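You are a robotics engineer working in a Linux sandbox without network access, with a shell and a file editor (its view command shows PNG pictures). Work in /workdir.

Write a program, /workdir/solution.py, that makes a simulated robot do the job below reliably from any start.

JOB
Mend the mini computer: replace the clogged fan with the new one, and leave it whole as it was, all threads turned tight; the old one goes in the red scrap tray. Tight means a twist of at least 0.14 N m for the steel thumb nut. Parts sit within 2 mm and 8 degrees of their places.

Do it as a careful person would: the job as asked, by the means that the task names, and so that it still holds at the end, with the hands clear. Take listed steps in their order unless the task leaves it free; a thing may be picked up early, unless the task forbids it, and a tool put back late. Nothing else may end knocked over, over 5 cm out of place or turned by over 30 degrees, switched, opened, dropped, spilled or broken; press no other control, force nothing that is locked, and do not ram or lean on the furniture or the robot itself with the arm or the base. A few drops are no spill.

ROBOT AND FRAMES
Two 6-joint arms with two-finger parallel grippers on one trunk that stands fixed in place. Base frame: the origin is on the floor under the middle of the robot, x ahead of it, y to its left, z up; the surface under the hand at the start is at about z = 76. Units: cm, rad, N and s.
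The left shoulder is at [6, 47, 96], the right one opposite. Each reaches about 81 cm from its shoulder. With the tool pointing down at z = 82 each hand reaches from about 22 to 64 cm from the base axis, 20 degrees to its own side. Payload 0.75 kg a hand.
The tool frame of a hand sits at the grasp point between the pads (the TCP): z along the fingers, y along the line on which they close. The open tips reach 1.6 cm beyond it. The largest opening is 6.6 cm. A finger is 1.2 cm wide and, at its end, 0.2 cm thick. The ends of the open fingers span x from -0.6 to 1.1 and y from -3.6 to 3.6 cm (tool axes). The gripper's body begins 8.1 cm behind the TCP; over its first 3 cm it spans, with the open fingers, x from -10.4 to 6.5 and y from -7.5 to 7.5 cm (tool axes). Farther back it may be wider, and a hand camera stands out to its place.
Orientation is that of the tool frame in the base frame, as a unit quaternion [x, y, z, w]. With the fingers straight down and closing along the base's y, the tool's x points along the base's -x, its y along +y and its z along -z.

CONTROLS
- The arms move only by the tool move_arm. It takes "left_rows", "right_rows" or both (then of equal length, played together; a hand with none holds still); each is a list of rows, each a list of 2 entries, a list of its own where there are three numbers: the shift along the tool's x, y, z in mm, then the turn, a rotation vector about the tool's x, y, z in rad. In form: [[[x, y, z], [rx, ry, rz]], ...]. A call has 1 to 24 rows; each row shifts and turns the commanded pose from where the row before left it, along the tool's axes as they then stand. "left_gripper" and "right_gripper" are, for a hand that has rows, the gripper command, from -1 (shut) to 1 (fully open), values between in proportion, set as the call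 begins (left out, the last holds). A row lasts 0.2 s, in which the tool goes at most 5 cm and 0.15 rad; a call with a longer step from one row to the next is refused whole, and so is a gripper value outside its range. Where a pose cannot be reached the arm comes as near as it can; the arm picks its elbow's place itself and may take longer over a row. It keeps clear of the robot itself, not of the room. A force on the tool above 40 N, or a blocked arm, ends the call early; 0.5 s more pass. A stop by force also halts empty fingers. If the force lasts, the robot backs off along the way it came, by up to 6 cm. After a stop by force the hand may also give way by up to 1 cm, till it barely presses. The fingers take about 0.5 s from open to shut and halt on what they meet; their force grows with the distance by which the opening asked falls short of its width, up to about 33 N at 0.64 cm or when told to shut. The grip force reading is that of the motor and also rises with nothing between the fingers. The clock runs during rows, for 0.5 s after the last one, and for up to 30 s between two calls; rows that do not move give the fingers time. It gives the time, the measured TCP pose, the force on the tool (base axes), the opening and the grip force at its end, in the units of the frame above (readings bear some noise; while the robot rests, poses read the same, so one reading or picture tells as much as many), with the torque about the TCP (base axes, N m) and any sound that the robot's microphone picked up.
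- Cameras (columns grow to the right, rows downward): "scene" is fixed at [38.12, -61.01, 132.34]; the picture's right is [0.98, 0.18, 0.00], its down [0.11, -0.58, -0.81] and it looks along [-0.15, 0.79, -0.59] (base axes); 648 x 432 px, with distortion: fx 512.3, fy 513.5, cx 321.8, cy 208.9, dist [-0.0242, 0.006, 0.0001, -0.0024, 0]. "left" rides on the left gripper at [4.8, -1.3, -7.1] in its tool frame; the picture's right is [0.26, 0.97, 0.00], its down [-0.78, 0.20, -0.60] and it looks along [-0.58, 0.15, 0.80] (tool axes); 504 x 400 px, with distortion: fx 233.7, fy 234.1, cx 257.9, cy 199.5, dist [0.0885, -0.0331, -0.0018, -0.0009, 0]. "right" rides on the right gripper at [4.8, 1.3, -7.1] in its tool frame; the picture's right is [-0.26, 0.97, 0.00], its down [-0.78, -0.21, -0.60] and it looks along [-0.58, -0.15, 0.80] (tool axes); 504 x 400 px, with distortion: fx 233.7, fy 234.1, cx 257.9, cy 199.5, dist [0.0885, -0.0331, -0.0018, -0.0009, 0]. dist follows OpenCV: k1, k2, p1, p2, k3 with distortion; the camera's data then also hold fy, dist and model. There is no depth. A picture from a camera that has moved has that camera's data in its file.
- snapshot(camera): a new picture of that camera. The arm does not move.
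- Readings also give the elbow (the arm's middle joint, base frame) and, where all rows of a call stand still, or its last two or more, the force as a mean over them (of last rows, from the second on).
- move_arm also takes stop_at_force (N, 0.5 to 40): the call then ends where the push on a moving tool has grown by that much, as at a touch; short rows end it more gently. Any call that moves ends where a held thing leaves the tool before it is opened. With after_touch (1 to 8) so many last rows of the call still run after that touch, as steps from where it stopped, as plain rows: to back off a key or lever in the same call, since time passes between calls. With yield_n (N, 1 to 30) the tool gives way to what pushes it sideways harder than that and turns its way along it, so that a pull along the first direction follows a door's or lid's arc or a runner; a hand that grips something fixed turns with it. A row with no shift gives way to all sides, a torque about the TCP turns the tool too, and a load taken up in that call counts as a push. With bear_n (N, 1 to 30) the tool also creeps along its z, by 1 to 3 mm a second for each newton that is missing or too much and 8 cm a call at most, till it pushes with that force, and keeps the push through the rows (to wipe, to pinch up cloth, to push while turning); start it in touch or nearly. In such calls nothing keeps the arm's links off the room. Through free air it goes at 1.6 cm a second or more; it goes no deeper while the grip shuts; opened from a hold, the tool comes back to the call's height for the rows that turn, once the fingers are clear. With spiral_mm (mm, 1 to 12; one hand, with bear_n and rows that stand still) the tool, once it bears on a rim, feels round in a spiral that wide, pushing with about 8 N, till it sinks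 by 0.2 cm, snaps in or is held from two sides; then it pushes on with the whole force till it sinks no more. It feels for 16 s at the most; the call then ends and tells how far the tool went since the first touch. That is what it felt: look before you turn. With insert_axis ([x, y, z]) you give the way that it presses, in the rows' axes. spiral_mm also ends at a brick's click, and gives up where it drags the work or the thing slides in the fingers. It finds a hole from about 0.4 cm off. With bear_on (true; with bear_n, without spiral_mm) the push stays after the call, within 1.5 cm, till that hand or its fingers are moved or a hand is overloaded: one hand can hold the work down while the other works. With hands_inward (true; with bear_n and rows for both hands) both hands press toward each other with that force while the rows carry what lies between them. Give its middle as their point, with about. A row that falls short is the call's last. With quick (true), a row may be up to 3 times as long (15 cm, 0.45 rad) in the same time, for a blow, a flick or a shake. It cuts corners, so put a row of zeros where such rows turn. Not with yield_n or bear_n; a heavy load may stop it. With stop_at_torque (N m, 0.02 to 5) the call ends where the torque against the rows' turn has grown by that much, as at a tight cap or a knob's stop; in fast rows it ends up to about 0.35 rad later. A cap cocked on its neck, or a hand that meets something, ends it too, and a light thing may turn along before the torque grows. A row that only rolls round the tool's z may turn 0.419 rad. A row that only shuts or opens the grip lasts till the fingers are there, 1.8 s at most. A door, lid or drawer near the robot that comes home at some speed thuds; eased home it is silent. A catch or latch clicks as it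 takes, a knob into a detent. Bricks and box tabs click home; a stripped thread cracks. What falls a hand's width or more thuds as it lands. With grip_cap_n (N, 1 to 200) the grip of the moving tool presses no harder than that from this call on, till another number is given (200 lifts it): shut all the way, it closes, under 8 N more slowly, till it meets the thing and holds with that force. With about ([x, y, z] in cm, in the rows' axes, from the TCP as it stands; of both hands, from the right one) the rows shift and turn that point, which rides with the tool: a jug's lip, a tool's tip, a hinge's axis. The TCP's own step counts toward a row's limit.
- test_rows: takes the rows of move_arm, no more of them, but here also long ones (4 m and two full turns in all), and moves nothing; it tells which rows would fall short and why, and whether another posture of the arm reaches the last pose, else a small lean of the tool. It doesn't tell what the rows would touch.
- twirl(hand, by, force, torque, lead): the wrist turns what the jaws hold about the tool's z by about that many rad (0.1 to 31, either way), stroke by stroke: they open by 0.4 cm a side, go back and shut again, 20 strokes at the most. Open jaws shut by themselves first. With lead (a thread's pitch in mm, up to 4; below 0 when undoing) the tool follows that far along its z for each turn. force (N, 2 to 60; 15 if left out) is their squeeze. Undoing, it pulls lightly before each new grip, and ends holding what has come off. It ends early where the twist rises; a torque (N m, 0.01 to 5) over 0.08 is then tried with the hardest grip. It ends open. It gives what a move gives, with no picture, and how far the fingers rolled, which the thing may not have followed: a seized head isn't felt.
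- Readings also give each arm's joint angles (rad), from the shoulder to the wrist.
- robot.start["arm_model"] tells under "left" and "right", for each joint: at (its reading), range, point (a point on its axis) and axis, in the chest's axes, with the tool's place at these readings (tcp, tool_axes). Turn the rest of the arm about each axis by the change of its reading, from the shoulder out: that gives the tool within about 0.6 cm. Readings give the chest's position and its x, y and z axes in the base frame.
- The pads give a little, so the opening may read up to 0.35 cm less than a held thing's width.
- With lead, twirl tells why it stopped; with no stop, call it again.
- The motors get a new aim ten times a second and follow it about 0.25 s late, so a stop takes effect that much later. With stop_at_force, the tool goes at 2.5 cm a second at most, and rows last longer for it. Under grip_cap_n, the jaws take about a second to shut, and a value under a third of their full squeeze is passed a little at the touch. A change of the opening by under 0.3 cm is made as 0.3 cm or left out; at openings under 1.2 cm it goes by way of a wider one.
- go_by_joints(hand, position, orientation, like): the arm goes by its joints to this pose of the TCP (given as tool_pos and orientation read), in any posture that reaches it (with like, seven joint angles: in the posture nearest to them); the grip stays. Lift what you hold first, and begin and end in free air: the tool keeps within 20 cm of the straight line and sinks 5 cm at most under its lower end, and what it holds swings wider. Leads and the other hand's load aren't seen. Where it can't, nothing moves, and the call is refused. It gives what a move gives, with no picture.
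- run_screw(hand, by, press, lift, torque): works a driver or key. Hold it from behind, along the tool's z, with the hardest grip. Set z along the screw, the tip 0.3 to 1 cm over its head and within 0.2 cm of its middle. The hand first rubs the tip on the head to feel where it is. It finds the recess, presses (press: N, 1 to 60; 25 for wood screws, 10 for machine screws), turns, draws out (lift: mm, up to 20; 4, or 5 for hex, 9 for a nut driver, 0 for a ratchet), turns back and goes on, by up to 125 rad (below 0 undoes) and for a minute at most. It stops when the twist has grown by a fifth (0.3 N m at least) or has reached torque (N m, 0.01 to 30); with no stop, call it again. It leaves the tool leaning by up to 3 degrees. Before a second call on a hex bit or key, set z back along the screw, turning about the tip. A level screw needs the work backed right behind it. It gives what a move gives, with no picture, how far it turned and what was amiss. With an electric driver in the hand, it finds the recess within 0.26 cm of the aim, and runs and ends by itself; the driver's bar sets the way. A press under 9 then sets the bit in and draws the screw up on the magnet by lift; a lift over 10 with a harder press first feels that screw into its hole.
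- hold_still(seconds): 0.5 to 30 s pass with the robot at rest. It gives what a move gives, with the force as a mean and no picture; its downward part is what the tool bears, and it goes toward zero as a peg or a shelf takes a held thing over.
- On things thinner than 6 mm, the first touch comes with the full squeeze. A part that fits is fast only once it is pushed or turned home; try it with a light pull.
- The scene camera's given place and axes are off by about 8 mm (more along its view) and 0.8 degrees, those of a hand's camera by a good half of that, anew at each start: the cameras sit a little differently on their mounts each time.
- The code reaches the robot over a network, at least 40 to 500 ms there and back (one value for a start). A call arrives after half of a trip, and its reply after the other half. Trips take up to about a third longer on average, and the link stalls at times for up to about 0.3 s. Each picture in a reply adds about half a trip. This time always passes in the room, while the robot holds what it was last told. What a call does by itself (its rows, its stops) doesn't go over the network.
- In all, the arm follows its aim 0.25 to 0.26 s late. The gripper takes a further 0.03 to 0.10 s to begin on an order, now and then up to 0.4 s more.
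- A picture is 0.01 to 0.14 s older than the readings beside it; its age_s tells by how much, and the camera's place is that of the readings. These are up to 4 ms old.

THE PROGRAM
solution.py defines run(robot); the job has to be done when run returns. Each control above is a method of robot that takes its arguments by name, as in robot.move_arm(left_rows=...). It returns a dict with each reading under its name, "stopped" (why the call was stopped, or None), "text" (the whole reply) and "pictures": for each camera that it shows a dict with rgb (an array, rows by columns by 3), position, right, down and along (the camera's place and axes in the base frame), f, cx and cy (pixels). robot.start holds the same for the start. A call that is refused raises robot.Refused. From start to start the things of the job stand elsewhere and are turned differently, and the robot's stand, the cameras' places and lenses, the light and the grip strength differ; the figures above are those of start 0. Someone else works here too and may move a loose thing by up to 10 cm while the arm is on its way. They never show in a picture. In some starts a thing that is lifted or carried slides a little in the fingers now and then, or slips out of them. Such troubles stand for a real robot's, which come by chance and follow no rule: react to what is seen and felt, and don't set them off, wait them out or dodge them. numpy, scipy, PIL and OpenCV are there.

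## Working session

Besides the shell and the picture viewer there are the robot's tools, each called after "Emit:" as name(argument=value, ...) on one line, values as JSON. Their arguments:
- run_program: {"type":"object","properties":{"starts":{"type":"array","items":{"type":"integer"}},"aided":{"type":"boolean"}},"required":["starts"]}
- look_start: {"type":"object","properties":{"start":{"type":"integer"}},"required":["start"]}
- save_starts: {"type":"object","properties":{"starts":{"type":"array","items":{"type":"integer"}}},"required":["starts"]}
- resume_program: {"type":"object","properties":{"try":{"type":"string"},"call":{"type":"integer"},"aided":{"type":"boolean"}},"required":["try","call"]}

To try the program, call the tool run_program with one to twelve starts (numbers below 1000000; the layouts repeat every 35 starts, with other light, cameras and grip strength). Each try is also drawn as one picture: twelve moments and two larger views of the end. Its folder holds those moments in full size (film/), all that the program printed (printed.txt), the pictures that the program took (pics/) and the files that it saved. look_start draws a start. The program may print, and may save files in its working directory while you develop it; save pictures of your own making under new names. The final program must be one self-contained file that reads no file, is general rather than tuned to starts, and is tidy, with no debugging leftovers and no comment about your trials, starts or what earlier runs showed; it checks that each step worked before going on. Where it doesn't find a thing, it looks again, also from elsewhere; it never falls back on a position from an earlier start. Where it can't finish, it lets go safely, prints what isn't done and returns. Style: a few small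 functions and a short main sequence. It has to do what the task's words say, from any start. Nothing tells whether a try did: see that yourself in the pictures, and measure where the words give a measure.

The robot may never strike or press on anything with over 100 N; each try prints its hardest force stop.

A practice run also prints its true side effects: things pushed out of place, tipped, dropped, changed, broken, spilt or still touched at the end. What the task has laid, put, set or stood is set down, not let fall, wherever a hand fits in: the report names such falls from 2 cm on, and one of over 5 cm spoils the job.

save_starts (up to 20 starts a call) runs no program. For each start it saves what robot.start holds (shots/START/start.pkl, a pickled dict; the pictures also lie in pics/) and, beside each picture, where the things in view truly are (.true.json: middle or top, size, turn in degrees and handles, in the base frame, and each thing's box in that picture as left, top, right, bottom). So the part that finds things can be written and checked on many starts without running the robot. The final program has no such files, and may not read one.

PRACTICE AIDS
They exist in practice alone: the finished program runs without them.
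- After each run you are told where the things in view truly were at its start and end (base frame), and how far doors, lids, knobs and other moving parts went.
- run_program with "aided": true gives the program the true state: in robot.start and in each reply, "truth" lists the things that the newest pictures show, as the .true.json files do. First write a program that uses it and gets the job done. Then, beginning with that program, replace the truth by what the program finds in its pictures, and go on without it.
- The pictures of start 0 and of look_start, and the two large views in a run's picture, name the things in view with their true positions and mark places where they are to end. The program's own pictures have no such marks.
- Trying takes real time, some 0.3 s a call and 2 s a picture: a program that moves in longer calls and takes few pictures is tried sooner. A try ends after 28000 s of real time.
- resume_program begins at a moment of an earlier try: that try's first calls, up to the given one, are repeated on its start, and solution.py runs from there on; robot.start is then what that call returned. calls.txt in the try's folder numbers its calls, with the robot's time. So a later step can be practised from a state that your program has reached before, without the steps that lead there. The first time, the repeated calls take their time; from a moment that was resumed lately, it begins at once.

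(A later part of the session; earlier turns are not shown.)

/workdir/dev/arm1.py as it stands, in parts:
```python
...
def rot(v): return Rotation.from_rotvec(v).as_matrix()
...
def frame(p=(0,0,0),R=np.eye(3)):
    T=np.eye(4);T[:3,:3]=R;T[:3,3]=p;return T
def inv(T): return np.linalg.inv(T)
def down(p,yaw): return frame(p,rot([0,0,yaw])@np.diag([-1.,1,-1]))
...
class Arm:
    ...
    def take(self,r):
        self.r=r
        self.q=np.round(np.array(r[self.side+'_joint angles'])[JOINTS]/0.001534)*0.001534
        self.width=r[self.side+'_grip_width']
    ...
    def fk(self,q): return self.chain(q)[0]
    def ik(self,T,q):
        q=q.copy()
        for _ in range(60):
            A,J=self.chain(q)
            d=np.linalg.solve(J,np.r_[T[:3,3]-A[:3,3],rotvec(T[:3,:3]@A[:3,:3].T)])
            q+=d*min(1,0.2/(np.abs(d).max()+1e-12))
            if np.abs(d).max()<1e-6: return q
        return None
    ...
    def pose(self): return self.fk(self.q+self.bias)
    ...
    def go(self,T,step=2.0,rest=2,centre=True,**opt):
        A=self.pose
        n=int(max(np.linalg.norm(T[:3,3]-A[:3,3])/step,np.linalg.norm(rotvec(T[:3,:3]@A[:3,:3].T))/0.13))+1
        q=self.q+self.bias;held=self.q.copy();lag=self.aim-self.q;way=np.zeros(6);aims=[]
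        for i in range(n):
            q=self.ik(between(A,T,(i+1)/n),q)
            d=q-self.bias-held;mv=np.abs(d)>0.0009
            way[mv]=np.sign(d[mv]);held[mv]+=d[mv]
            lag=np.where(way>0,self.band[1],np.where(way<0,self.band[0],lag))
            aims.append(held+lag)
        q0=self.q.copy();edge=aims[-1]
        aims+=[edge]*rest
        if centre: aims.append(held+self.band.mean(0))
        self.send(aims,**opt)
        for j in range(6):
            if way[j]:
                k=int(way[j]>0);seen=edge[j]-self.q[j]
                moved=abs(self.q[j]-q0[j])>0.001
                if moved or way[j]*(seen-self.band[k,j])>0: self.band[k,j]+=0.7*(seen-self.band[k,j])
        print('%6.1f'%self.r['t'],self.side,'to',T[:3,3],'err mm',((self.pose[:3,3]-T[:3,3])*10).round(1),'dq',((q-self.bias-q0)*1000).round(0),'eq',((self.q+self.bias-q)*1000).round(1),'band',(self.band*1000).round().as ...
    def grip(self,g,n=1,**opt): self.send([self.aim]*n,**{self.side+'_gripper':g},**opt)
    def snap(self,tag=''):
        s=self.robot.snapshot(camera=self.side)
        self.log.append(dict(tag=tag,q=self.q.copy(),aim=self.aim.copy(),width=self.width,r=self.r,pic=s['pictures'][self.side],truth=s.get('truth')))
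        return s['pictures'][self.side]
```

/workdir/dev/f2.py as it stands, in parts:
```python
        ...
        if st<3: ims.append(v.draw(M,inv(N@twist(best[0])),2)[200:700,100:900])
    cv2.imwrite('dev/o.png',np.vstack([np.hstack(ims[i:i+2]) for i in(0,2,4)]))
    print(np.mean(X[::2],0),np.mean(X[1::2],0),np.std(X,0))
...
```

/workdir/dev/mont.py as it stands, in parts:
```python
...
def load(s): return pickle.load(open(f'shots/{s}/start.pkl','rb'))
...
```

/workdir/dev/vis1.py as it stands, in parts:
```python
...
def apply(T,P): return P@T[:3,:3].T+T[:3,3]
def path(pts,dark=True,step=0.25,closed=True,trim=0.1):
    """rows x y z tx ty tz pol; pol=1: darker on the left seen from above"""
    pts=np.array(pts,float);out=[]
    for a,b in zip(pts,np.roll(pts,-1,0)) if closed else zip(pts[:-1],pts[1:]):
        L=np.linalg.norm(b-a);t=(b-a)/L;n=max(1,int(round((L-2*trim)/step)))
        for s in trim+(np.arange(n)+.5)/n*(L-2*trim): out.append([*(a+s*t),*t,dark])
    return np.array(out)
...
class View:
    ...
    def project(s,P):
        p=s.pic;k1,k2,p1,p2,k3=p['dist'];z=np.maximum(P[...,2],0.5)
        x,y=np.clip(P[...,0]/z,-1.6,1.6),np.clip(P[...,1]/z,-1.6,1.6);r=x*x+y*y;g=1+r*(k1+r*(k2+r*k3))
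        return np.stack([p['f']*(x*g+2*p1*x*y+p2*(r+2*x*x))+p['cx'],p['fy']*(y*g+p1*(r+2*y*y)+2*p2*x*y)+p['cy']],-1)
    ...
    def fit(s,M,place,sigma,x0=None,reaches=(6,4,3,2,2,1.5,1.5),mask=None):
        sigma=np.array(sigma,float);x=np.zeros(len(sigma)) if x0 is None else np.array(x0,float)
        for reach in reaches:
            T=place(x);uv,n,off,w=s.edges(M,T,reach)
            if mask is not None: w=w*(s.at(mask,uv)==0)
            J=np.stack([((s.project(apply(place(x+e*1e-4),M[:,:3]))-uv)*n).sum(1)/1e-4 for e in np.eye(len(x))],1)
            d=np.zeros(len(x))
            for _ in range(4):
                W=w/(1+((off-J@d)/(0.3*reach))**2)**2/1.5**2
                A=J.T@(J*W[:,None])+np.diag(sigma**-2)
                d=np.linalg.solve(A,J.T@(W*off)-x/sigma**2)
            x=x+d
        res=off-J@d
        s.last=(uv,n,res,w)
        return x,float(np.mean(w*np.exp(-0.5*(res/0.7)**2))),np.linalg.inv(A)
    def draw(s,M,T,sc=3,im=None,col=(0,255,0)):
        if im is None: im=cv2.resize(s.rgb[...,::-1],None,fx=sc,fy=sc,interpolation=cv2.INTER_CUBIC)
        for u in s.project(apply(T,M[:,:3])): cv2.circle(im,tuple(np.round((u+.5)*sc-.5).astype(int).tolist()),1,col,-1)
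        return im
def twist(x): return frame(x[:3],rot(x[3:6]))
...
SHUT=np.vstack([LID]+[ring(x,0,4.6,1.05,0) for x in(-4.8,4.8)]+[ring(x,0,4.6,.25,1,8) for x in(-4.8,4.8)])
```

```bash
cd /workdir; cat > dev/lib2.py <<'E'
from vis1 import *
from scipy.linalg import block_diag
def nominal(side):
    s=1 if side=='left' else -1
    R=np.array([[.2562*s,.9666,0],[-.7758,.2055*s,-.5966],[-.5767,.1532*s,.8025]]).T
    return frame([4.8,-1.27*s,-7.06],Rotation.from_matrix(R).as_matrix())
def seg(a,b,n,pol):
    a,b=np.array(a,float),np.array(b,float);d=(b-a)/np.linalg.norm(b-a)
    return np.array([[*(a+(b-a)*u),*d,pol] for u in (np.arange(n)+.5)/n])
def finger_points(w,s,back=3.2,front=.15):
    A,dA=np.array([.874,.218,1.6]),np.array([.201,.43,-1]);B,dB=np.array([-.106,0,1.6]),np.array([-.362,.1,-1])
    P=np.array([A+dA*back,A+dA*front,[.77,0,1.6],[0,0,1.6],B+dB*front,B+dB*back])
    return (P+[0,w/2,0])*[1,s,1]
def fingers(w):
    return np.vstack([seg(P[i],P[i+1],n,s) for s in(-1,1) for P in [finger_points(w,s)] for i,n in((0,14),(2,5),(4,14))])
def flat(x,y,yaw,z=76.): return frame([x,y,z],rot([0,0,yaw]))
class Hand(Arm):
    def __init__(s,robot,side):
        super().__init__(robot,side)
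        s.mount=nominal(side);s.cov=np.diag([.02,.03,.03,.06,.06,.06,1,1,1])**2;s.thing=np.zeros(3);s.qlook=s.q.copy()
        s.band=np.array([[-3,-25,-7,-3,-6,-4],[3,10,9,3,1,4]])/1000.
    def calibrate(s):
        x=np.zeros(6);N=nominal(s.side);sig=[.25,.25,.45,.005,.005,.005]
        v=View(s.snap('finger'));M=fingers(s.width)
        x,sc,_=max((v.fit(M,lambda x:inv(N@twist(x)),sig,np.r_[a,b,0,0,0,0],reaches=(14,10,6,4,3,2,2)) for a in(-.4,.4) for b in(-.4,.4)),key=lambda r:r[1])
        s.mount=N@twist(x);print('mount',x,sc)
    def view(s,tag=''):
        v=View(s.snap(tag));v.mask=np.zeros(v.rgb.shape[:2],np.uint8)
        for k in(-1,1):
            P=finger_points(s.width,k,6.5,0);P=np.vstack([np.linspace(P[0],P[1],8),P[2:4],np.linspace(P[4],P[5],8)])
            uv=v.project(apply(inv(s.mount),P));uv=np.vstack([uv,[uv[-1,0],900],[uv[0,0],900]])
            cv2.fillPoly(v.mask,[np.round(uv).astype(np.int32)],1)
        v.mask=cv2.dilate(v.mask,np.ones((7,7),np.uint8))
        s.log[-1].update(mount=s.mount,bias=s.bias.copy())
        return v
    def look(s,M,guess=None,sd=(1,1,.1),tag='look',reaches=(8,6,4,3,2,2,1.5,1.5),tries=[(0,0)]):
        v=s.view(tag);P=s.cov.copy()
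        if guess is not None: s.thing=np.array(guess,float);P[6:]=0;P[:,6:]=0
        P+=np.diag(np.r_[np.full(6,.0008+.01*np.abs(s.q-s.qlook)[:3].max()),sd])**2
        L=np.linalg.cholesky(P);mean=np.r_[s.bias,s.thing]
        def place(x):
            z=mean+L@x
            return inv(s.fk(s.q+z[:6])@s.mount)@flat(*z[6:])
        best=None
        for t in tries:
            x0=np.linalg.solve(L,np.r_[np.zeros(6),rot([0,0,s.thing[2]])[:2,:2]@t,0])
            r=v.fit(M,place,np.ones(9),x0,reaches,v.mask)
            if best is None or r[1]>best[1]: best=r
        x,sc,C=best
        z=mean+L@x;s.bias,s.thing,s.cov=z[:6],z[6:],L@C@L.T;s.qlook=s.q.copy()
        s.log[-1].update(T=place(x),M=M,score=sc)
        print(' look',tag,'score %.2f'%sc,'bias',(s.bias*1000).round(),'thing',s.thing,'rel',(inv(flat(*s.thing))@s.pose)[:3,3])
        return sc
    def show(s,r=None):
        r=r or s.r;k=s.side+'_'
        print('  t %.1f'%r['t'],'pose',s.pose[:3,3],'F',r[k+'ft_force'],'T',r[k+'wrist_torque'],'w',r[k+'grip_width'],'gf',r[k+'grip_force'],'q',s.q,r['stopped'])
View.at=lambda s,m,uv:m[np.clip(np.round(uv[:,1]).astype(int),0,m.shape[0]-1),np.clip(np.round(uv[:,0]).astype(int),0,m.shape[1]-1)]
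def truth(r,name): return [t for t in r['truth'] if t['name']==name and 'centre' in t]
def pose_of(t): return np.array([*t['centre'][:2],np.radians(t['yaw'])])
GRID=[(a,b) for a in np.arange(-1.8,1.9,.6) for b in (-1.2,0,1.2)]
E
cat > solution.py <<'E'
import sys
sys.path.insert(0,'/workdir/dev')
from lib2 import *
def run(robot):
    c=pose_of(truth(robot.start,'mini computer case')[0])
    L=Hand(robot,'left');R=Hand(robot,'right')
    try:
        L.calibrate()
        R.go(down([32,-25,100],0))
        a=L
        a.go(down([c[0],c[1],92],0))
        a.look(SHUT,c,(1.5,1.5,.1),tries=GRID,reaches=(12,8,6,4,3,2,2,1.5))
        for z,yaw in((88,0),(86,0),(86,1)):
            a.go(down([*a.thing[:2],z],yaw));a.look(SHUT,sd=(.02,.02,.002),tries=GRID[1::3])
        def nut(z,yaw=0): return down(apply(flat(*a.thing),np.array([4.8,0,z])),yaw)
        for z in(9,7,7):
            a.go(nut(z));a.look(SHUT,sd=(.02,.02,.002))
        a.grip(0,2)
        a.go(nut(5.2));a.look(SHUT,sd=(.02,.02,.002));a.show()
        a.go(nut(5.2));a.look(SHUT,sd=(.02,.02,.002));a.show()
        for i in range(2):
            r=robot.twirl(hand='left',by=-12,force=15,lead=-1.0)
            print(r['text']);print({k:v for k,v in r.items() if k not in('text','truth','pictures')}.keys())
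            a.take(r);a.look(SHUT,sd=(.5,.5,.1));a.show()
            print([(t['name'],t['centre'],t['yaw']) for t in a.log[-1]['truth'] if 'nut' in t['name'] or 'case' in t['name']])
    finally:
        pickle.dump([L.log,R.log],open('log.pkl','wb'))
E
```

```text
(no output)
```

Emit:
run_program(starts=[0], aided=true)

```text
start 0: the program ran to its end; ended at 98 s after 25 calls; force stops 0; side effects: mc nut1 is still touched; picture: runs/007_start0/film.png
truly, at the start (base frame, cm): mini computer case middle [44.2, 10.8, 78.1], turned -102.0 degrees; vented lid middle [44.2, 10.8, 78.9], turned -102.0 degrees; new fan middle [34.3, 5.3, 76.5], turned 152.0 degrees; steel thumb nut middle [45.2, 15.5, 80.0], turned -102.0 degrees; steel thumb nut middle [43.2, 6.2, 80.0], turned -102.0 degrees; clogged fan middle [44.2, 10.8, 77.9], turned -102.0 degrees; red scrap tray top [39.0, -14.7, 76.4], turned -72.0 degrees; red scrap tray middle [39.0, -14.7, 77.1], turned -72.0 degrees; empty white reel middle [53.5, -9.5, 77.2], turned -70.0 degrees; kitchen scale tare button middle [62.4, -2.5, 77.9], slid to -0.0 (shut 0.0, open 0.2); mug middle [63.0, -17.0, 80.7], turned -120.0 degrees; top desk drawer middle [48.5, -1.9, 61.8], slid to 0.0 (shut 0.0, open 36.0); soldering iron middle [66.1, 34.4, 79.9], turned -90.0 degrees; kitchen scale middle [71.0, 3.0, 76.9], turned -90.0 degrees
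truly, at the end (base frame, cm): mini computer case middle [44.1, 10.8, 78.1], turned -104.0 degrees; vented lid middle [44.1, 10.8, 78.9], turned -104.0 degrees; new fan middle [34.3, 5.3, 76.5], turned 152.0 degrees; steel thumb nut middle [45.2, 15.5, 80.0], turned -104.0 degrees; steel thumb nut middle [42.9, 6.2, 80.0], turned 30.0 degrees; red scrap tray top [39.0, -14.7, 76.4], turned -72.0 degrees; empty white reel middle [53.5, -9.5, 77.2], turned -70.0 degrees; kitchen scale tare button middle [62.4, -2.5, 77.9], slid to -0.0 (shut 0.0, open 0.2); red scrap tray middle [39.0, -14.7, 77.1], turned -72.0 degrees; top desk drawer middle [48.5, -1.9, 61.8], slid to 0.0 (shut 0.0, open 36.0); kitchen scale middle [71.0, 3.0, 76.9], turned -90.0 degrees; mug middle [63.0, -17.0, 80.7], turned -120.0 degrees; soldering iron middle [66.1, 34.4, 79.9], turned -90.0 degrees; soldering iron rest middle [66.0, 36.0, 78.3], turned -90.0 degrees; soldering iron lead middle [77.3, 21.6, 76.6]; water bottle middle [77.0, -18.0, 86.6], turned -70.0 degrees
truly, parts that move: kitchen scale tare button slides from 0 (shut) to 2 (open) mm: -0 at the start, -0 to -0 on the way, -0 at the end; top desk drawer slides from 0 (shut) to 360 (open) mm: 0 at the start, 0 to 0 on the way, 0 at the end
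rolled: -2.304
strokes: 5
stopped: the arm has no room for the strokes
dict_keys(['stopped', 't', 'left_tool_pos', 'left_orientation', 'left_ft_force', 'left_wrist_torque', 'left_grip_width', 'left_grip_force', 'left_joint angles', 'left_elbow', 'right_tool_pos', 'right_orientation', 'right_ft_force', 'right_wrist_torque', 'right_grip_width', 'right_grip_force', 'right_joint angles', 'right_elbow', 'chest position', 'chest axes', 'fingers rolled', 'strokes'])
 look look score 0.15 bias [  8. -15.  34.  75. -64.  -2.] thing [44.02  9.45 -1.92] rel [ 4.75 -0.03  5.46]
  t 70.9 pose [42.37  4.99 81.46] F [-5.4, 6.6, 0.9] T [-0.17, 0.0, -0.04] w 1.93 gf 12.4 q [ 0.85  0.9   0.95 -0.08  1.34  2.6 ] the arm has no room for the strokes
[('mini computer case', [44.1, 10.9, 78.1], -104.0), ('steel thumb nut', [45.2, 15.5, 80.0], -104.0), ('steel thumb nut', [42.9, 6.2, 80.1], 30.0)]
t: 97.3
left_tool_pos: [43.46, 6.71, 81.57]
left_orientation: [0.882, -0.47, -0.014, -0.039]
left_ft_force: [-1.9, 0.4, -0.4]
left_wrist_torque: [0.04, -0.04, -0.21]
left_grip_width: 1.96
left_grip_force: 12.1
left_joint angles: [0.845, 0.904, 0.0, 0.949, -0.065, 1.34, 3.023]
left_elbow: [24.09, 26.59, 109.9]
right_tool_pos: [31.9, -25.13, 100.4]
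right_orientation: [0.0, 1.0, 0.006, 0.003]
right_ft_force: [0.3, -0.3, -0.1]
right_wrist_torque: [-0.02, -0.02, -0.02]
right_grip_width: 6.61
right_grip_force: 0.2
right_joint angles: [0.698, -0.058, 0.0, 1.827, 0.005, 1.36, 0.698]
right_elbow: [9.19, -44.31, 126.3]
chest position: [0.01, 0.01, 96.0]
chest axes: [[1.0, 0.0, 0.0], [0.0, 1.0, 0.0], [0.0, 0.0, 1.0]]
fingers rolled: -0.052
strokes: 3
stopped: the arm has no room for the strokes
dict_keys(['stopped', 't', 'left_tool_pos', 'left_orientation', 'left_ft_force', 'left_wrist_torque', 'left_grip_width', 'left_grip_force', 'left_joint angles', 'left_elbow', 'right_tool_pos', 'right_orientation', 'right_ft_force', 'right_wrist_torque', 'right_grip_width', 'right_grip_force', 'right_joint angles', 'right_elbow', 'chest position', 'chest axes', 'fingers rolled', 'strokes'])
 look look score 0.16 bias [  8. -15.  34.  75. -64.  -1.] thing [43.97  9.41 -1.9 ] rel [ 4.67 -0.11  5.43]
  t 97.3 pose [42.35  5.04 81.43] F [-1.9, 0.4, -0.4] T [0.04, -0.04, -0.21] w 1.96 gf 12.1 q [ 0.85  0.9   0.95 -0.06  1.34  3.02] the arm has no room for the strokes
[('mini computer case', [44.1, 10.8, 78.1], -104.0), ('steel thumb nut', [45.2, 15.5, 80.0], -104.0), ('steel thumb nut', [42.9, 6.2, 80.0], 30.0)]
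```

```bash
cd /workdir; grep -v '^left_\|^right_\|^chest\|dict_keys' runs/007_start0/printed.txt | cut -c1-230 | head -40; cat runs/007_start0/calls.txt | cut -c1-150| tail -8
cat > dev/lv.py <<'E'
import sys;sys.path.insert(0,'/workdir/dev')
from vis1 import *
# lv.py run hand idx... ; env SC, CROP, RAW
import os
lg=pickle.load(open(f'runs/{sys.argv[1]}/log.pkl','rb'))[int(sys.argv[2])]
sc=float(os.environ.get('SC',1.5));crop=eval(os.environ.get('CROP','(0,400,0,504)'));cols=int(os.environ.get('COLS',2));gam=float(os.environ.get('GAM',1))
ims=[]
for i in sys.argv[3:]:
    e=lg[int(i)];v=View(e['pic']);v.rgb=(255*(v.rgb/255)**gam).astype(np.uint8)
    im=v.draw(e['M'],e['T'],sc) if 'T' in e and not os.environ.get('RAW') else cv2.resize(v.rgb[...,::-1],None,fx=sc,fy=sc,interpolation=cv2.INTER_CUBIC)
    im=np.ascontiguousarray(im[int(crop[0]*sc):int(crop[1]*sc),int(crop[2]*sc):int(crop[3]*sc)]);cv2.putText(im,f"{i} {e['tag']} {e.get('score',0):.2f}",(5,18),0,.6,(0,255,255),2);ims.append(im)
while len(ims)%cols: ims.append(0*ims[0])
cv2.imwrite('dev/o.png',np.vstack([np.hstack(ims[i:i+cols]) for i in range(0,len(ims),cols)]))
E
CROP="(0,280,0,504)" python dev/lv.py 007_start0 0 1 3 5 7 9 10
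```

```text
mount [-0.17  0.1  -0.68 -0.   -0.   -0.  ] 0.8872025396304233
   4.0 right to [ 32. -25. 100.] err mm [-1.1 -2.4  2.9] dq [-254. -560.  710.    1. -163. -250.] eq [ -5.6 -16.8   9.5   4.   -3.9  -4.7] band [[1, -13, -7, -3, -3, -1], [3, 10, 2, 3, 1, 4]]
   8.0 left to [44.2 10.8 92. ] err mm [1.8 0.3 2.3] dq [  56.  545. -347.   -1. -206.   58.] eq [ -2.5   1.5 -10.3  -0.5   6.7  -1.6] band [[-3, -25, 0, -3, -11, -4], [5, 9, 9, 3, 1, 5]]
 look look score 0.87 bias [ -5.   1.  -1.  71. -52.  23.] thing [44.67  9.99 -1.84] rel [ 0.74 -0.08 16.29]
  11.4 left to [44.67  9.99 88.  ] err mm [ 0.6 -0.8  0.1] dq [ 13.  67.  23. -70. -36. -16.] eq [ 0.9  4.  -7.5 -1.7  3.4 -3.8] band [[-3, -25, 0, -1, -13, -1], [4, 6, 14, 3, 1, 5]]
 look look score 0.86 bias [ -7.  -4.   6.  77. -58.  -6.] thing [44.67  9.85 -1.87] rel [-0.07  0.01 12.05]
  14.1 left to [44.67  9.85 86.  ] err mm [-0.3 -0.1  0.7] dq [  3.  25.  24.  -4. -45.  34.] eq [ 0.2 -0.7 -1.   1.2  2.5 -0. ] band [[-3, -25, 0, -2, -15, -1], [4, 7, 15, 3, 1, 5]]
 look look score 0.82 bias [ -8.  -3.   3.  77. -54. -10.] thing [44.64  9.89 -1.87] rel [ 0.04  0.05 10.11]
  18.3 left to [44.64  9.89 86.  ] err mm [ 0.8 -0.  -1.7] dq [   0.   -3.    9.   -1.   -8. 1004.] eq [-0.3  1.1  3.6 -2.  -8.5  0.5] band [[-3, -25, 0, -1, -9, -1], [4, 7, 12, 3, 1, 5]]
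 look look score 0.76 bias [  9. -12.  19.  78. -58. -15.] thing [43.82  9.35 -1.89] rel [-0.11  0.02  9.85]
  22.4 left to [42.3  4.8 85. ] err mm [-0.1  0.4 -0.9] dq [  79.  109. -176.    1.   67. -900.] eq [-0.6  2.9 -2.3  0.6  3.2 -0.3] band [[-3, -25, 2, -1, -9, -1], [4, 5, 12, 3, -1, 5]]
 look look score 0.41 bias [ 10. -11.  18.  77. -58.  -6.] thing [43.84  9.32 -1.89] rel [ 4.8  -0.09  8.9 ]
  24.9 left to [42.35  4.75 83.  ] err mm [-0.4  0.3  1.5] dq [ -1.  22.  23.  -0. -48.  -9.] eq [ 0.7 -3.8  1.9 -1.4  2.3  1.3] band [[-3, -25, 2, -1, -10, -2], [4, 7, 11, 3, -1, 5]]
 look look score 0.44 bias [  8. -12.  28.  76. -61.  -5.] thing [43.92  9.48 -1.88] rel [ 4.76 -0.2   6.92]
  27.4 left to [42.44  4.91 83.  ] err mm [ 1.2  1.8 -0.7] dq [-2.  2. -7.  3. -2. -5.] eq [-3.7  1.1  0.4 -0.2  1.7 -2.7] band [[0, -25, 2, -1, -12, 0], [4, 6, 11, 3, -1, 5]]
 look look score 0.38 bias [  9. -11.  28.  75. -61.  -6.] thing [43.94  9.47 -1.88] rel [4.59 0.03 6.9 ]
  31.4 left to [42.45  4.91 81.2 ] err mm [0.2 0.2 0.5] dq [  3.  22.  14.   0. -41.   3.] eq [-0.3 -3.8  5.6 -0.3 -5.2  1.4] band [[0, -25, 2, -1, -8, 0], [5, 9, 7, 3, -1, 4]]
 look look score 0.24 bias [  8. -15.  34.  75. -64.  -2.] thing [43.92  9.5  -1.88] rel [ 4.75 -0.04  5.25]
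  t 31.4 pose [42.44  4.99 81.25] F [-7.3, 8.1, 0.2] T [-0.13, -0.15, -0.05] w 3.29 gf 0.1 q [ 0.85  0.9   0.96 -0.08  1.32  0.86] None
  33.8 left to [42.46  4.93 81.2 ] err mm [ 1.  -0.4  1. ] dq [  0.   7. -11.   1.   8.  -6.] eq [-0.1 -2.1  0.5 -2.1 -3.7  3.1] band [[0, -25, 1, -1, -8, -2], [5, 11, 7, 3, 1, 4]]
 look look score 0.25 bias [  8. -15.  34.  75. -64.  -1.] thing [43.93  9.5  -1.88] rel [4.8  0.1  5.32]
  t 33.8 pose [42.56  4.89 81.32] F [3.9, -5.5, 0.8] T [0.14, 0.19, -0.02] w 3.29 gf 0.0 q [ 0.85  0.9   0.95 -0.08  1.33  0.86] None
t: 70.9
fingers rolled: -2.304
strokes: 5
stopped: the arm has no room for the strokes
 look look score 0.15 bias [  8. -15.  34.  75. -64.  -2.] thing [44.02  9.45 -1.92] rel [ 4.75 -0.03  5.46]
  t 70.9 pose [42.37  4.99 81.46] F [-5.4, 6.6, 0.9] T [-0.17, 0.0, -0.04] w 1.93 gf 12.4 q [ 0.85  0.9   0.95 -0.08  1.34  2.6 ] the arm has no room for the strokes
[('mini computer case', [44.1, 10.9, 78.1], -104.0), ('steel thumb nut', [45.2, 15.5, 80.0], -104.0), ('steel thumb nut', [42.9, 6.2, 80.1], 30.0)]
t: 97.3
fingers rolled: -0.052
strokes: 3
stopped: the arm has no room for the strokes
 look look score 0.16 bias [  8. -15.  34.  75. -64.  -1.] thing [43.97  9.41 -1.9 ] rel [ 4.67 -0.11  5.43]
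  t 97.3 pose [42.35  5.04 81.43] F [-1.9, 0.4, -0.4] T [0.04, -0.04, -0.21] w 1.96 gf 12.1 q [ 0.85  0.9   0.95 -0.06  1.34  3.02] the arm has no room for the strokes
[('mini computer case', [44.1, 10.8, 78.1], -104.0), ('steel thumb nut', [45.2, 15.5, 80.0], -104.0), ('steel thumb nut', [42.9, 6.2, 80.0], 30.0)]
18 31.4 s move_arm
19 31.8 s snapshot
20 33.8 s move_arm
21 34.3 s snapshot
22 70.9 s twirl
23 71.4 s snapshot
24 97.3 s twirl
25 97.7 s snapshot
```

View /workdir/dev/o.png

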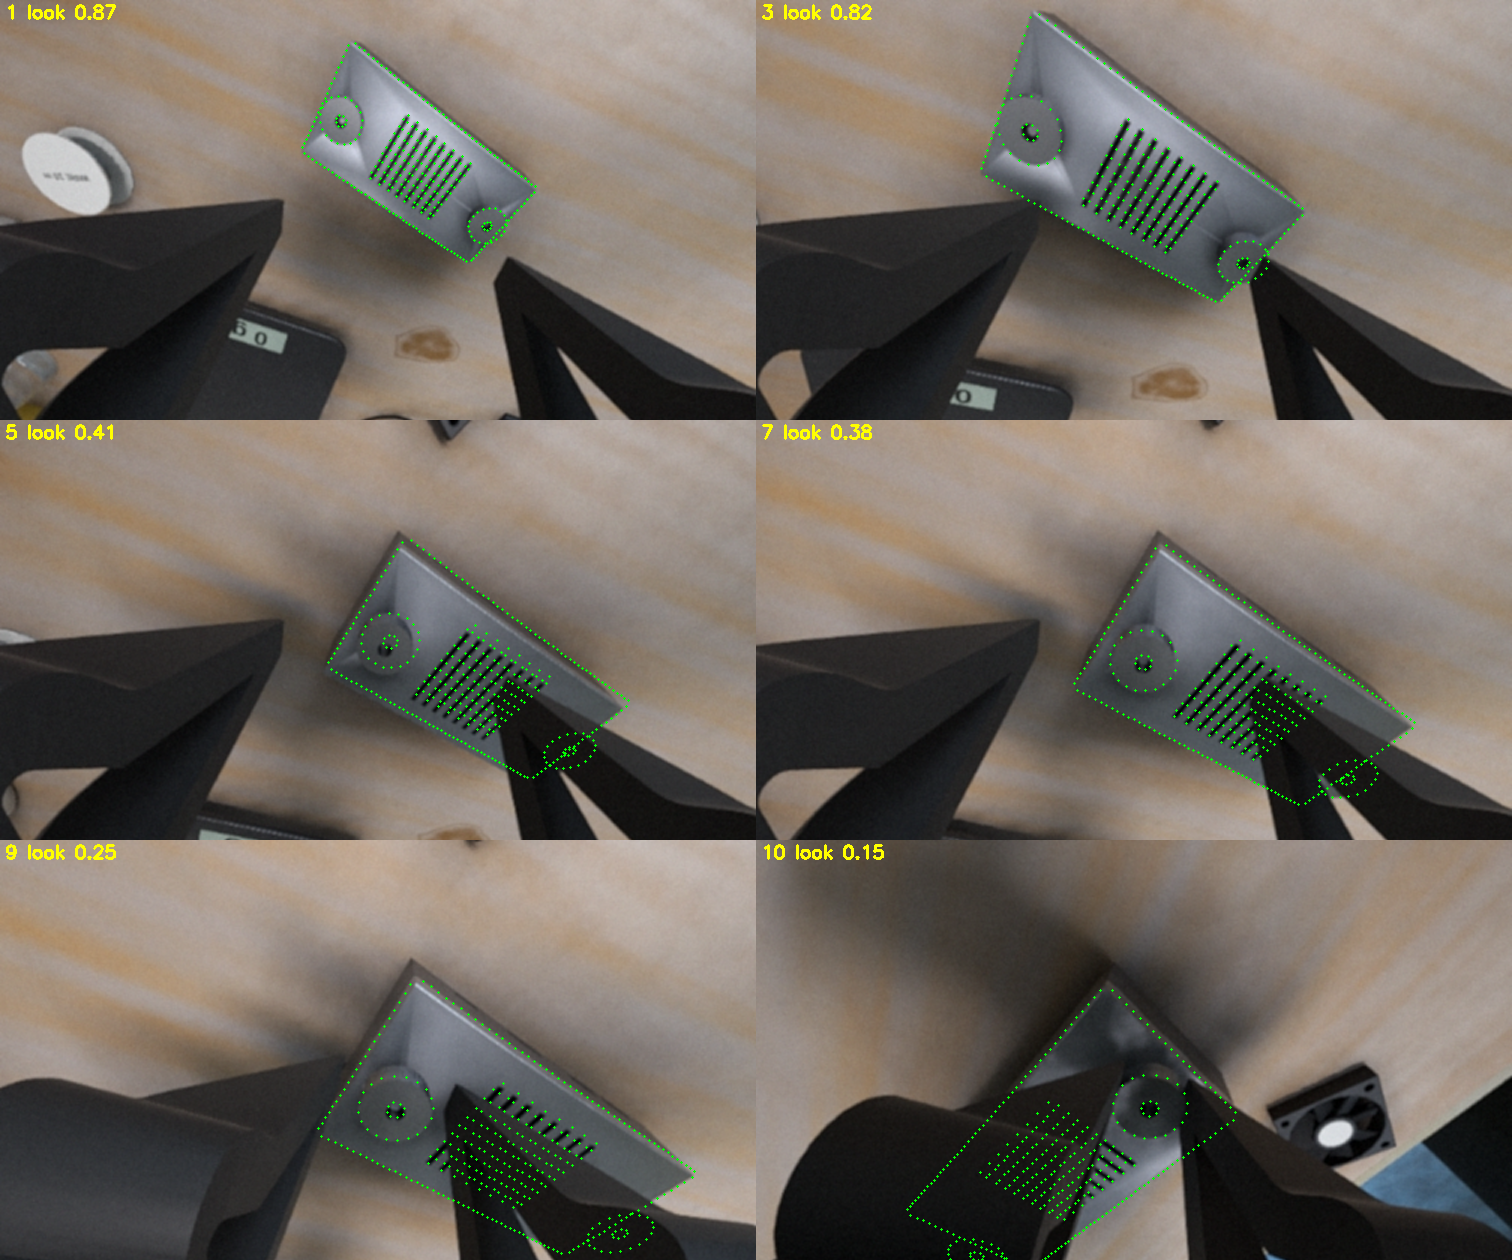

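```bash
cd /workdir; python - <<'E'
import re
s=open('dev/vis1.py').read()
s=s.replace("if mask is not None: w=w*(s.at(mask,uv)==0)","vis=(uv>2).all(1)&(uv<[s.img.shape[1]-3,s.img.shape[0]-3]).all(1)\n            if mask is not None: vis&=s.at(mask,uv)==0\n            w=w*vis")
s=s.replace("float(np.mean(w*np.exp(-0.5*(res/0.7)**2)))","float(np.sum(w*np.exp(-0.5*(res/0.7)**2))/max(vis.sum(),.25*len(M)))")
open('dev/vis1.py','w').write(s)
s=open('dev/arm1.py').read()
s=s.replace("        print('%6.1f'","        if 0: print('%6.1f'")
s=s.replace("if moved or way[j]*(seen-self.band[k,j])>0: self.band[k,j]+=0.7*(seen-self.band[k,j])","if moved or way[j]*(seen-self.band[k,j])>0: self.band[k,j]+=0.35*(seen-self.band[k,j])")
open('dev/arm1.py','w').write(s)
s=open('dev/lib2.py').read()
s=s.replace(".0008+.01*",".001+.03*")
s=s.replace("    def show(",'''    def roll(s,by,rise=0,rest=1,**opt):
        n=int(abs(by)/.41)+1
        rows=[[[0,0,-rise*10/n],[0,0,-by/n]]]*n+[[[0,0,0],[0,0,0]]]*rest
        s.take(s.robot.move_arm(**{s.side+'_rows':rows},**opt))
        T=s.fk(s.aim)@frame([0,0,-rise]);s.aim=s.ik(T,s.aim);s.aim[5]+=by
    def facts(s,*names):
        t=s.robot.snapshot(camera='scene')['truth'];t+=[x for x in s.robot.snapshot(camera=s.side)['truth'] if x['name'] not in [y['name'] for y in t]]
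        print('   true',[(x['name'][:12],x['centre'],x['yaw'],x.get('tilt')) for x in t if any(n in x['name'] for n in names)])
    def show(''')
open('dev/lib2.py','w').write(s)
E
cat > solution.py <<'E'
import sys
sys.path.insert(0,'/workdir/dev')
from lib2 import *
def run(robot):
    c=pose_of(truth(robot.start,'mini computer case')[0])
    L=Hand(robot,'left');R=Hand(robot,'right')
    print(L.range.tolist())
    try:
        L.calibrate()
        R.go(down([32,-25,100],0))
        a=L
        a.go(down([c[0],c[1],92],0))
        a.look(SHUT,c,(1.5,1.5,.1),tries=GRID,reaches=(12,8,6,4,3,2,2,1.5))
        for z,yaw in((88,0),(86,0),(86,-1)):
            a.go(down([*a.thing[:2],z],yaw));a.look(SHUT,sd=(.02,.02,.002),tries=GRID[1::3])
        def nut(z): return down(apply(flat(*a.thing),np.array([4.8,0,z])),a.thing[2]+.4)
        for z in(9,7,7):
            a.go(nut(z));a.look(SHUT,sd=(.02,.02,.002))
        a.grip(0,2)
        a.go(nut(5.2));a.look(SHUT,sd=(.02,.02,.002));a.show()
        a.roll(-2.8-a.q[5]);a.show()
        for k in range(3):
            a.roll(1.4);a.show()
        a.roll(-2.8-a.q[5]);a.show()
        for i in range(5):
            a.grip(-1,1);a.show()
            for k in range(4 if i==0 else 1):
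                a.roll(1.4 if i==0 else 5.6);a.show();a.snap();a.facts('nut','case')
            a.grip(0,1);a.roll(-5.6)
    finally:
        pickle.dump([L.log,R.log],open('log.pkl','wb'))
E
```

```text
(no output)
```

Emit:
run_program(starts=[0], aided=true)

```text
start 0: the program ran to its end; ended at 115 s after 71 calls; force stops 0; side effects: none; picture: runs/008_start0/film.png
truly, at the start (base frame, cm): mini computer case middle [44.2, 10.8, 78.1], turned -102.0 degrees; vented lid middle [44.2, 10.8, 78.9], turned -102.0 degrees; new fan middle [34.3, 5.3, 76.5], turned 152.0 degrees; steel thumb nut middle [45.2, 15.5, 80.0], turned -102.0 degrees; steel thumb nut middle [43.2, 6.2, 80.0], turned -102.0 degrees; clogged fan middle [44.2, 10.8, 77.9], turned -102.0 degrees; red scrap tray top [39.0, -14.7, 76.4], turned -72.0 degrees; red scrap tray middle [39.0, -14.7, 77.1], turned -72.0 degrees; empty white reel middle [53.5, -9.5, 77.2], turned -70.0 degrees; kitchen scale tare button middle [62.4, -2.5, 77.9], slid to -0.0 (shut 0.0, open 0.2); mug middle [63.0, -17.0, 80.7], turned -120.0 degrees; top desk drawer middle [48.5, -1.9, 61.8], slid to 0.0 (shut 0.0, open 36.0); soldering iron middle [66.1, 34.4, 79.9], turned -90.0 degrees; kitchen scale middle [71.0, 3.0, 76.9], turned -90.0 degrees
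truly, at the end (base frame, cm): mini computer case middle [43.5, 11.0, 78.1], turned -92.0 degrees; vented lid middle [43.5, 11.0, 78.9], turned -92.0 degrees; new fan middle [34.3, 5.3, 76.5], turned 152.0 degrees; steel thumb nut middle [43.3, 6.2, 80.3], turned 56.0 degrees; red scrap tray top [39.0, -14.7, 76.4], turned -72.0 degrees; empty white reel middle [53.5, -9.5, 77.2], turned -70.0 degrees; kitchen scale tare button middle [62.4, -2.5, 77.9], slid to -0.0 (shut 0.0, open 0.2); top desk drawer middle [48.5, -1.9, 61.8], slid to 0.0 (shut 0.0, open 36.0); red scrap tray middle [39.0, -14.7, 77.1], turned -72.0 degrees; kitchen scale middle [71.0, 3.0, 76.9], turned -90.0 degrees; mug middle [63.0, -17.0, 80.7], turned -120.0 degrees; soldering iron middle [66.1, 34.4, 79.9], turned -90.0 degrees; soldering iron lead middle [77.3, 21.6, 76.6]; soldering iron rest middle [66.0, 36.0, 78.3], turned -90.0 degrees; water bottle middle [77.0, -18.0, 86.6], turned -70.0 degrees; middle desk drawer middle [48.5, -1.9, 40.3], slid to 0.0 (shut 0.0, open 36.0)
truly, parts that move: kitchen scale tare button slides from 0 (shut) to 2 (open) mm: -0 at the start, -0 to -0 on the way, -0 at the end; top desk drawer slides from 0 (shut) to 360 (open) mm: 0 at the start, 0 to 0 on the way, 0 at the end; middle desk drawer slides from 0 (shut) to 360 (open) mm: 0 at the start, 0 to 0 on the way, 0 at the end
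1.0] T [0.12, 0.29, -0.08] w 1.93 gf 32.5 q [ 0.85  0.93  0.93 -0.08  1.35 -0.  ] None
   true [('mini compute', [43.9, 10.9, 78.1], -98.0, 0), ('steel thumb ', [44.6, 15.7, 80.0], -98.0, 0), ('steel thumb ', [43.2, 6.2, 80.0], 58.0, 0)]
  t 53.9 pose [43.64  5.22 81.01] F [-4.4, 4.6, 1.3] T [-0.08, -0.02, -0.08] w 1.93 gf 33.0 q [ 0.85  0.93  0.92 -0.08  1.35  1.4 ] None
   true [('mini compute', [43.4, 11.0, 78.1], -92.0, 0), ('steel thumb ', [43.6, 15.8, 80.0], -92.0, 0), ('steel thumb ', [43.3, 6.2, 80.1], 139.0, 0)]
  t 57.7 pose [43.71  5.18 81.1 ] F [-6.7, 7.8, -0.2] T [-0.21, -0.1, -0.06] w 1.93 gf 33.3 q [ 0.85  0.93  0.92 -0.08  1.35  2.79] None
   true [('mini compute', [43.4, 11.0, 78.1], -92.0, 0), ('steel thumb ', [43.6, 15.8, 80.0], -92.0, 0), ('steel thumb ', [43.3, 6.2, 80.1], -141.0, 0)]
  t 66.2 pose [43.7   5.18 81.01] F [5.0, -4.8, 0.9] T [0.09, 0.25, 0.07] w 1.93 gf 33.1 q [ 0.85  0.93  0.93 -0.08  1.34 -2.8 ] None
  t 70.1 pose [43.66  5.18 81.01] F [-0.8, 2.5, 0.7] T [-0.24, 0.12, -0.07] w 1.93 gf 32.9 q [ 0.85  0.93  0.93 -0.08  1.35  2.8 ] None
   true [('mini compute', [43.4, 11.0, 78.1], -92.0, 0), ('steel thumb ', [43.6, 15.8, 80.0], -92.0, 0), ('steel thumb ', [43.2, 6.2, 80.1], 179.0, 0)]
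  t 78.6 pose [43.7   5.22 81.  ] F [5.9, -5.6, 2.0] T [0.13, 0.16, 0.11] w 1.89 gf 33.1 q [ 0.85  0.92  0.93 -0.08  1.34 -2.79] None
  t 82.5 pose [43.7   5.14 81.09] F [1.9, -2.8, 0.0] T [0.02, 0.12, -0.06] w 1.89 gf 33.0 q [ 0.85  0.92  0.93 -0.08  1.34  2.8 ] None
   true [('mini compute', [43.4, 11.0, 78.1], -92.0, 0), ('steel thumb ', [43.6, 15.8, 80.0], -92.0, 0), ('steel thumb ', [43.2, 6.2, 80.2], 135.0, 0)]
  t 91.2 pose [43.72  5.2  81.09] F [3.4, -4.0, 2.2] T [0.08, 0.21, 0.0] w 1.93 gf 33.3 q [ 0.85  0.92  0.93 -0.08  1.35 -2.79] None
  t 95.1 pose [43.71  5.18 81.14] F [-1.0, 2.0, 1.7] T [0.05, 0.17, -0.05] w 1.93 gf 33.7 q [ 0.85  0.92  0.93 -0.08  1.35  2.8 ] None
   true [('mini compute', [43.5, 11.0, 78.1], -92.0, 0), ('steel thumb ', [43.7, 15.8, 80.0], -92.0, 0), ('steel thumb ', [43.3, 6.2, 80.3], 96.0, 0)]
  t 103.5 pose [43.67  5.21 81.09] F [6.9, -8.8, 6.2] T [0.11, 0.23, 0.1] w 1.93 gf 33.3 q [ 0.85  0.92  0.93 -0.08  1.34 -2.79] None
  t 107.4 pose [43.67  5.22 81.18] F [4.7, -5.0, 3.3] T [0.07, 0.36, -0.01] w 1.93 gf 33.0 q [ 0.85  0.92  0.93 -0.08  1.35  2.8 ] None
   true [('mini compute', [43.5, 11.0, 78.1], -92.0, 0), ('steel thumb ', [43.7, 15.8, 80.0], -92.0, 0), ('steel thumb ', [43.3, 6.2, 80.3], 56.0, 0)]
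```

```bash
cd /workdir; cut -c1-210 runs/008_start0/printed.txt | head -48
```

```text
[[-3.05433, 3.05433], [-1.81514, 1.22173], [0.03491, 3.10669], [-3.05433, 3.05433], [-1.8326, 2.19911], [-3.05433, 3.05433]]
mount [-0.17  0.1  -0.68 -0.   -0.   -0.  ] 0.8872025396304233
 look look score 0.87 bias [ -7.   1.  -0.  71. -52.  23.] thing [44.73 10.05 -1.84] rel [ 0.73 -0.08 16.29]
 look look score 0.86 bias [ -9.  -1.   1.  74. -56.  26.] thing [44.74  9.95 -1.84] rel [-0.01  0.11 12.13]
 look look score 0.85 bias [ -8.  -7.  12.  74. -61.  22.] thing [44.72 10.02 -1.84] rel [-0.14 -0.03  9.89]
 look look score 0.79 bias [ -9.  -7.  12.  76. -62.  20.] thing [44.72 10.   -1.84] rel [ 0.05  0.04 10.11]
 look look score 0.80 bias [ -6.  -5.  10.  78. -58.  49.] thing [44.74  9.9  -1.81] rel [ 4.83 -0.29  8.99]
 look look score 0.80 bias [ -6.  -7.  10.  79. -60.  53.] thing [44.72  9.9  -1.81] rel [4.65 0.13 6.96]
 look look score 0.79 bias [ -8.  -7.  10.  79. -59.  54.] thing [44.73  9.88 -1.81] rel [4.75 0.12 7.  ]
 look look score 0.81 bias [ -8.  -3.   7.  79. -59.  53.] thing [44.77  9.85 -1.81] rel [4.81 0.14 5.09]
  t 30.6 pose [43.77  5.14 81.09] F [5.1, -5.5, 1.5] T [0.14, 0.19, -0.02] w 3.29 gf 0.1 q [ 0.85  0.93  0.92 -0.08  1.35 -0.63] None
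  t 33.5 pose [43.73  5.28 80.92] F [-4.0, 3.0, -1.2] T [-0.11, -0.16, -0.04] w 3.29 gf 0.0 q [ 0.84  0.93  0.93 -0.08  1.34 -2.8 ] None
  t 35.5 pose [43.64  5.23 80.92] F [6.3, -6.8, 0.6] T [0.16, 0.1, -0.01] w 3.29 gf 0.1 q [ 0.85  0.93  0.93 -0.08  1.34 -1.41] None
  t 37.5 pose [43.61  5.23 80.92] F [1.5, -1.6, 0.8] T [0.01, 0.11, 0.03] w 3.29 gf 0.0 q [ 0.85  0.93  0.93 -0.08  1.35  0.  ] None
  t 39.4 pose [43.66  5.2  81.01] F [1.0, -0.2, 0.2] T [0.09, 0.16, 0.05] w 3.29 gf 0.0 q [ 0.85  0.93  0.93 -0.08  1.35  1.4 ] None
  t 42.8 pose [43.68  5.2  81.01] F [-5.6, 6.6, -1.0] T [-0.17, -0.18, -0.03] w 3.29 gf 0.2 q [ 0.85  0.93  0.93 -0.08  1.35 -2.79] None
  t 44.2 pose [43.68  5.2  81.01] F [4.3, -5.9, 1.6] T [0.13, 0.25, 0.05] w 1.93 gf 32.7 q [ 0.85  0.93  0.93 -0.08  1.35 -2.79] None
  t 46.1 pose [43.71  5.2  81.05] F [-1.6, 2.3, 0.4] T [-0.13, 0.09, -0.04] w 1.93 gf 33.5 q [ 0.85  0.93  0.93 -0.08  1.35 -1.4 ] None
   true [('mini compute', [43.9, 10.9, 78.1], -98.0, 0), ('steel thumb ', [44.6, 15.7, 80.0], -98.0, 0), ('steel thumb ', [43.2, 6.2, 80.0], -22.0, 0)]
  t 50.0 pose [43.68  5.2  81.05] F [1.2, -1.7, 1.0] T [0.12, 0.29, -0.08] w 1.93 gf 32.5 q [ 0.85  0.93  0.93 -0.08  1.35 -0.  ] None
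   true [('mini compute', [43.9, 10.9, 78.1], -98.0, 0), ('steel thumb ', [44.6, 15.7, 80.0], -98.0, 0), ('steel thumb ', [43.2, 6.2, 80.0], 58.0, 0)]
  t 53.9 pose [43.64  5.22 81.01] F [-4.4, 4.6, 1.3] T [-0.08, -0.02, -0.08] w 1.93 gf 33.0 q [ 0.85  0.93  0.92 -0.08  1.35  1.4 ] None
   true [('mini compute', [43.4, 11.0, 78.1], -92.0, 0), ('steel thumb ', [43.6, 15.8, 80.0], -92.0, 0), ('steel thumb ', [43.3, 6.2, 80.1], 139.0, 0)]
  t 57.7 pose [43.71  5.18 81.1 ] F [-6.7, 7.8, -0.2] T [-0.21, -0.1, -0.06] w 1.93 gf 33.3 q [ 0.85  0.93  0.92 -0.08  1.35  2.79] None
   true [('mini compute', [43.4, 11.0, 78.1], -92.0, 0), ('steel thumb ', [43.6, 15.8, 80.0], -92.0, 0), ('steel thumb ', [43.3, 6.2, 80.1], -141.0, 0)]
  t 66.2 pose [43.7   5.18 81.01] F [5.0, -4.8, 0.9] T [0.09, 0.25, 0.07] w 1.93 gf 33.1 q [ 0.85  0.93  0.93 -0.08  1.34 -2.8 ] None
  t 70.1 pose [43.66  5.18 81.01] F [-0.8, 2.5, 0.7] T [-0.24, 0.12, -0.07] w 1.93 gf 32.9 q [ 0.85  0.93  0.93 -0.08  1.35  2.8 ] None
   true [('mini compute', [43.4, 11.0, 78.1], -92.0, 0), ('steel thumb ', [43.6, 15.8, 80.0], -92.0, 0), ('steel thumb ', [43.2, 6.2, 80.1], 179.0, 0)]
  t 78.6 pose [43.7   5.22 81.  ] F [5.9, -5.6, 2.0] T [0.13, 0.16, 0.11] w 1.89 gf 33.1 q [ 0.85  0.92  0.93 -0.08  1.34 -2.79] None
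  t 82.5 pose [43.7   5.14 81.09] F [1.9, -2.8, 0.0] T [0.02, 0.12, -0.06] w 1.89 gf 33.0 q [ 0.85  0.92  0.93 -0.08  1.34  2.8 ] None
   true [('mini compute', [43.4, 11.0, 78.1], -92.0, 0), ('steel thumb ', [43.6, 15.8, 80.0], -92.0, 0), ('steel thumb ', [43.2, 6.2, 80.2], 135.0, 0)]
  t 91.2 pose [43.72  5.2  81.09] F [3.4, -4.0, 2.2] T [0.08, 0.21, 0.0] w 1.93 gf 33.3 q [ 0.85  0.92  0.93 -0.08  1.35 -2.79] None
  t 95.1 pose [43.71  5.18 81.14] F [-1.0, 2.0, 1.7] T [0.05, 0.17, -0.05] w 1.93 gf 33.7 q [ 0.85  0.92  0.93 -0.08  1.35  2.8 ] None
   true [('mini compute', [43.5, 11.0, 78.1], -92.0, 0), ('steel thumb ', [43.7, 15.8, 80.0], -92.0, 0), ('steel thumb ', [43.3, 6.2, 80.3], 96.0, 0)]
  t 103.5 pose [43.67  5.21 81.09] F [6.9, -8.8, 6.2] T [0.11, 0.23, 0.1] w 1.93 gf 33.3 q [ 0.85  0.92  0.93 -0.08  1.34 -2.79] None
  t 107.4 pose [43.67  5.22 81.18] F [4.7, -5.0, 3.3] T [0.07, 0.36, -0.01] w 1.93 gf 33.0 q [ 0.85  0.92  0.93 -0.08  1.35  2.8 ] None
   true [('mini compute', [43.5, 11.0, 78.1], -92.0, 0), ('steel thumb ', [43.7, 15.8, 80.0], -92.0, 0), ('steel thumb ', [43.3, 6.2, 80.3], 56.0, 0)]
```

```bash
cd /workdir; cat >> dev/lib2.py <<'E'
def save(*hands,name='state'):
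    pickle.dump([{k:v for k,v in h.__dict__.items() if k not in('robot','log')} for h in hands],open(name+'.pkl','wb'))
def load(robot,path):
    out=[]
    for d in pickle.load(open('/workdir/runs/'+path+'.pkl','rb')):
        h=Hand.__new__(Hand);h.__dict__.update(d,robot=robot,log=[]);out.append(h)
    return out
def tz(a): return round(float(np.dot(a.r[a.side+'_wrist_torque'],a.fk(a.q)[:3,2])),3)
E
cat > solution.py <<'E'
import sys
sys.path.insert(0,'/workdir/dev')
from lib2 import *
def run(robot):
    c=pose_of(truth(robot.start,'mini computer case')[0])
    L=Hand(robot,'left');R=Hand(robot,'right')
    try:
        L.calibrate()
        R.go(down([32,-25,100],0))
        a=L
        a.go(down([c[0],c[1],92],0))
        a.look(SHUT,c,(1.5,1.5,.1),tries=GRID,reaches=(12,8,6,4,3,2,2,1.5))
        for z,yaw in((88,0),(86,0),(86,-1)):
            a.go(down([*a.thing[:2],z],yaw));a.look(SHUT,sd=(.02,.02,.002),tries=GRID[1::3])
        def nut(z): return down(apply(flat(*a.thing),np.array([4.8,0,z])),a.thing[2]+.4)
        for z in(9,7,7):
            a.go(nut(z));a.look(SHUT,sd=(.02,.02,.002))
        a.grip(0,2)
        a.go(nut(5.3));a.look(SHUT,sd=(.02,.02,.002));a.show()
        save(L,R);a.grip(0,1)
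        a.roll(-2.8-a.q[5])
        for i in range(16):
            a.grip(-1,1);a.roll(5.6,rise=5.6/6.283*.08);print(i,'z %.2f'%a.pose[2,3],a.r['left_ft_force'],tz(a));a.facts('nut','case')
            if i>=3 :
                P=a.pose;U=P.copy();U[2,3]+=.4;a.go(U);print('lift %.2f'%a.pose[2,3],a.r['left_ft_force']);a.facts('nut','case');a.go(P)
            a.grip(0,1);a.roll(-5.6)
    finally:
        pickle.dump([L.log,R.log],open('log.pkl','wb'))
E
```

```text
(no output)
```

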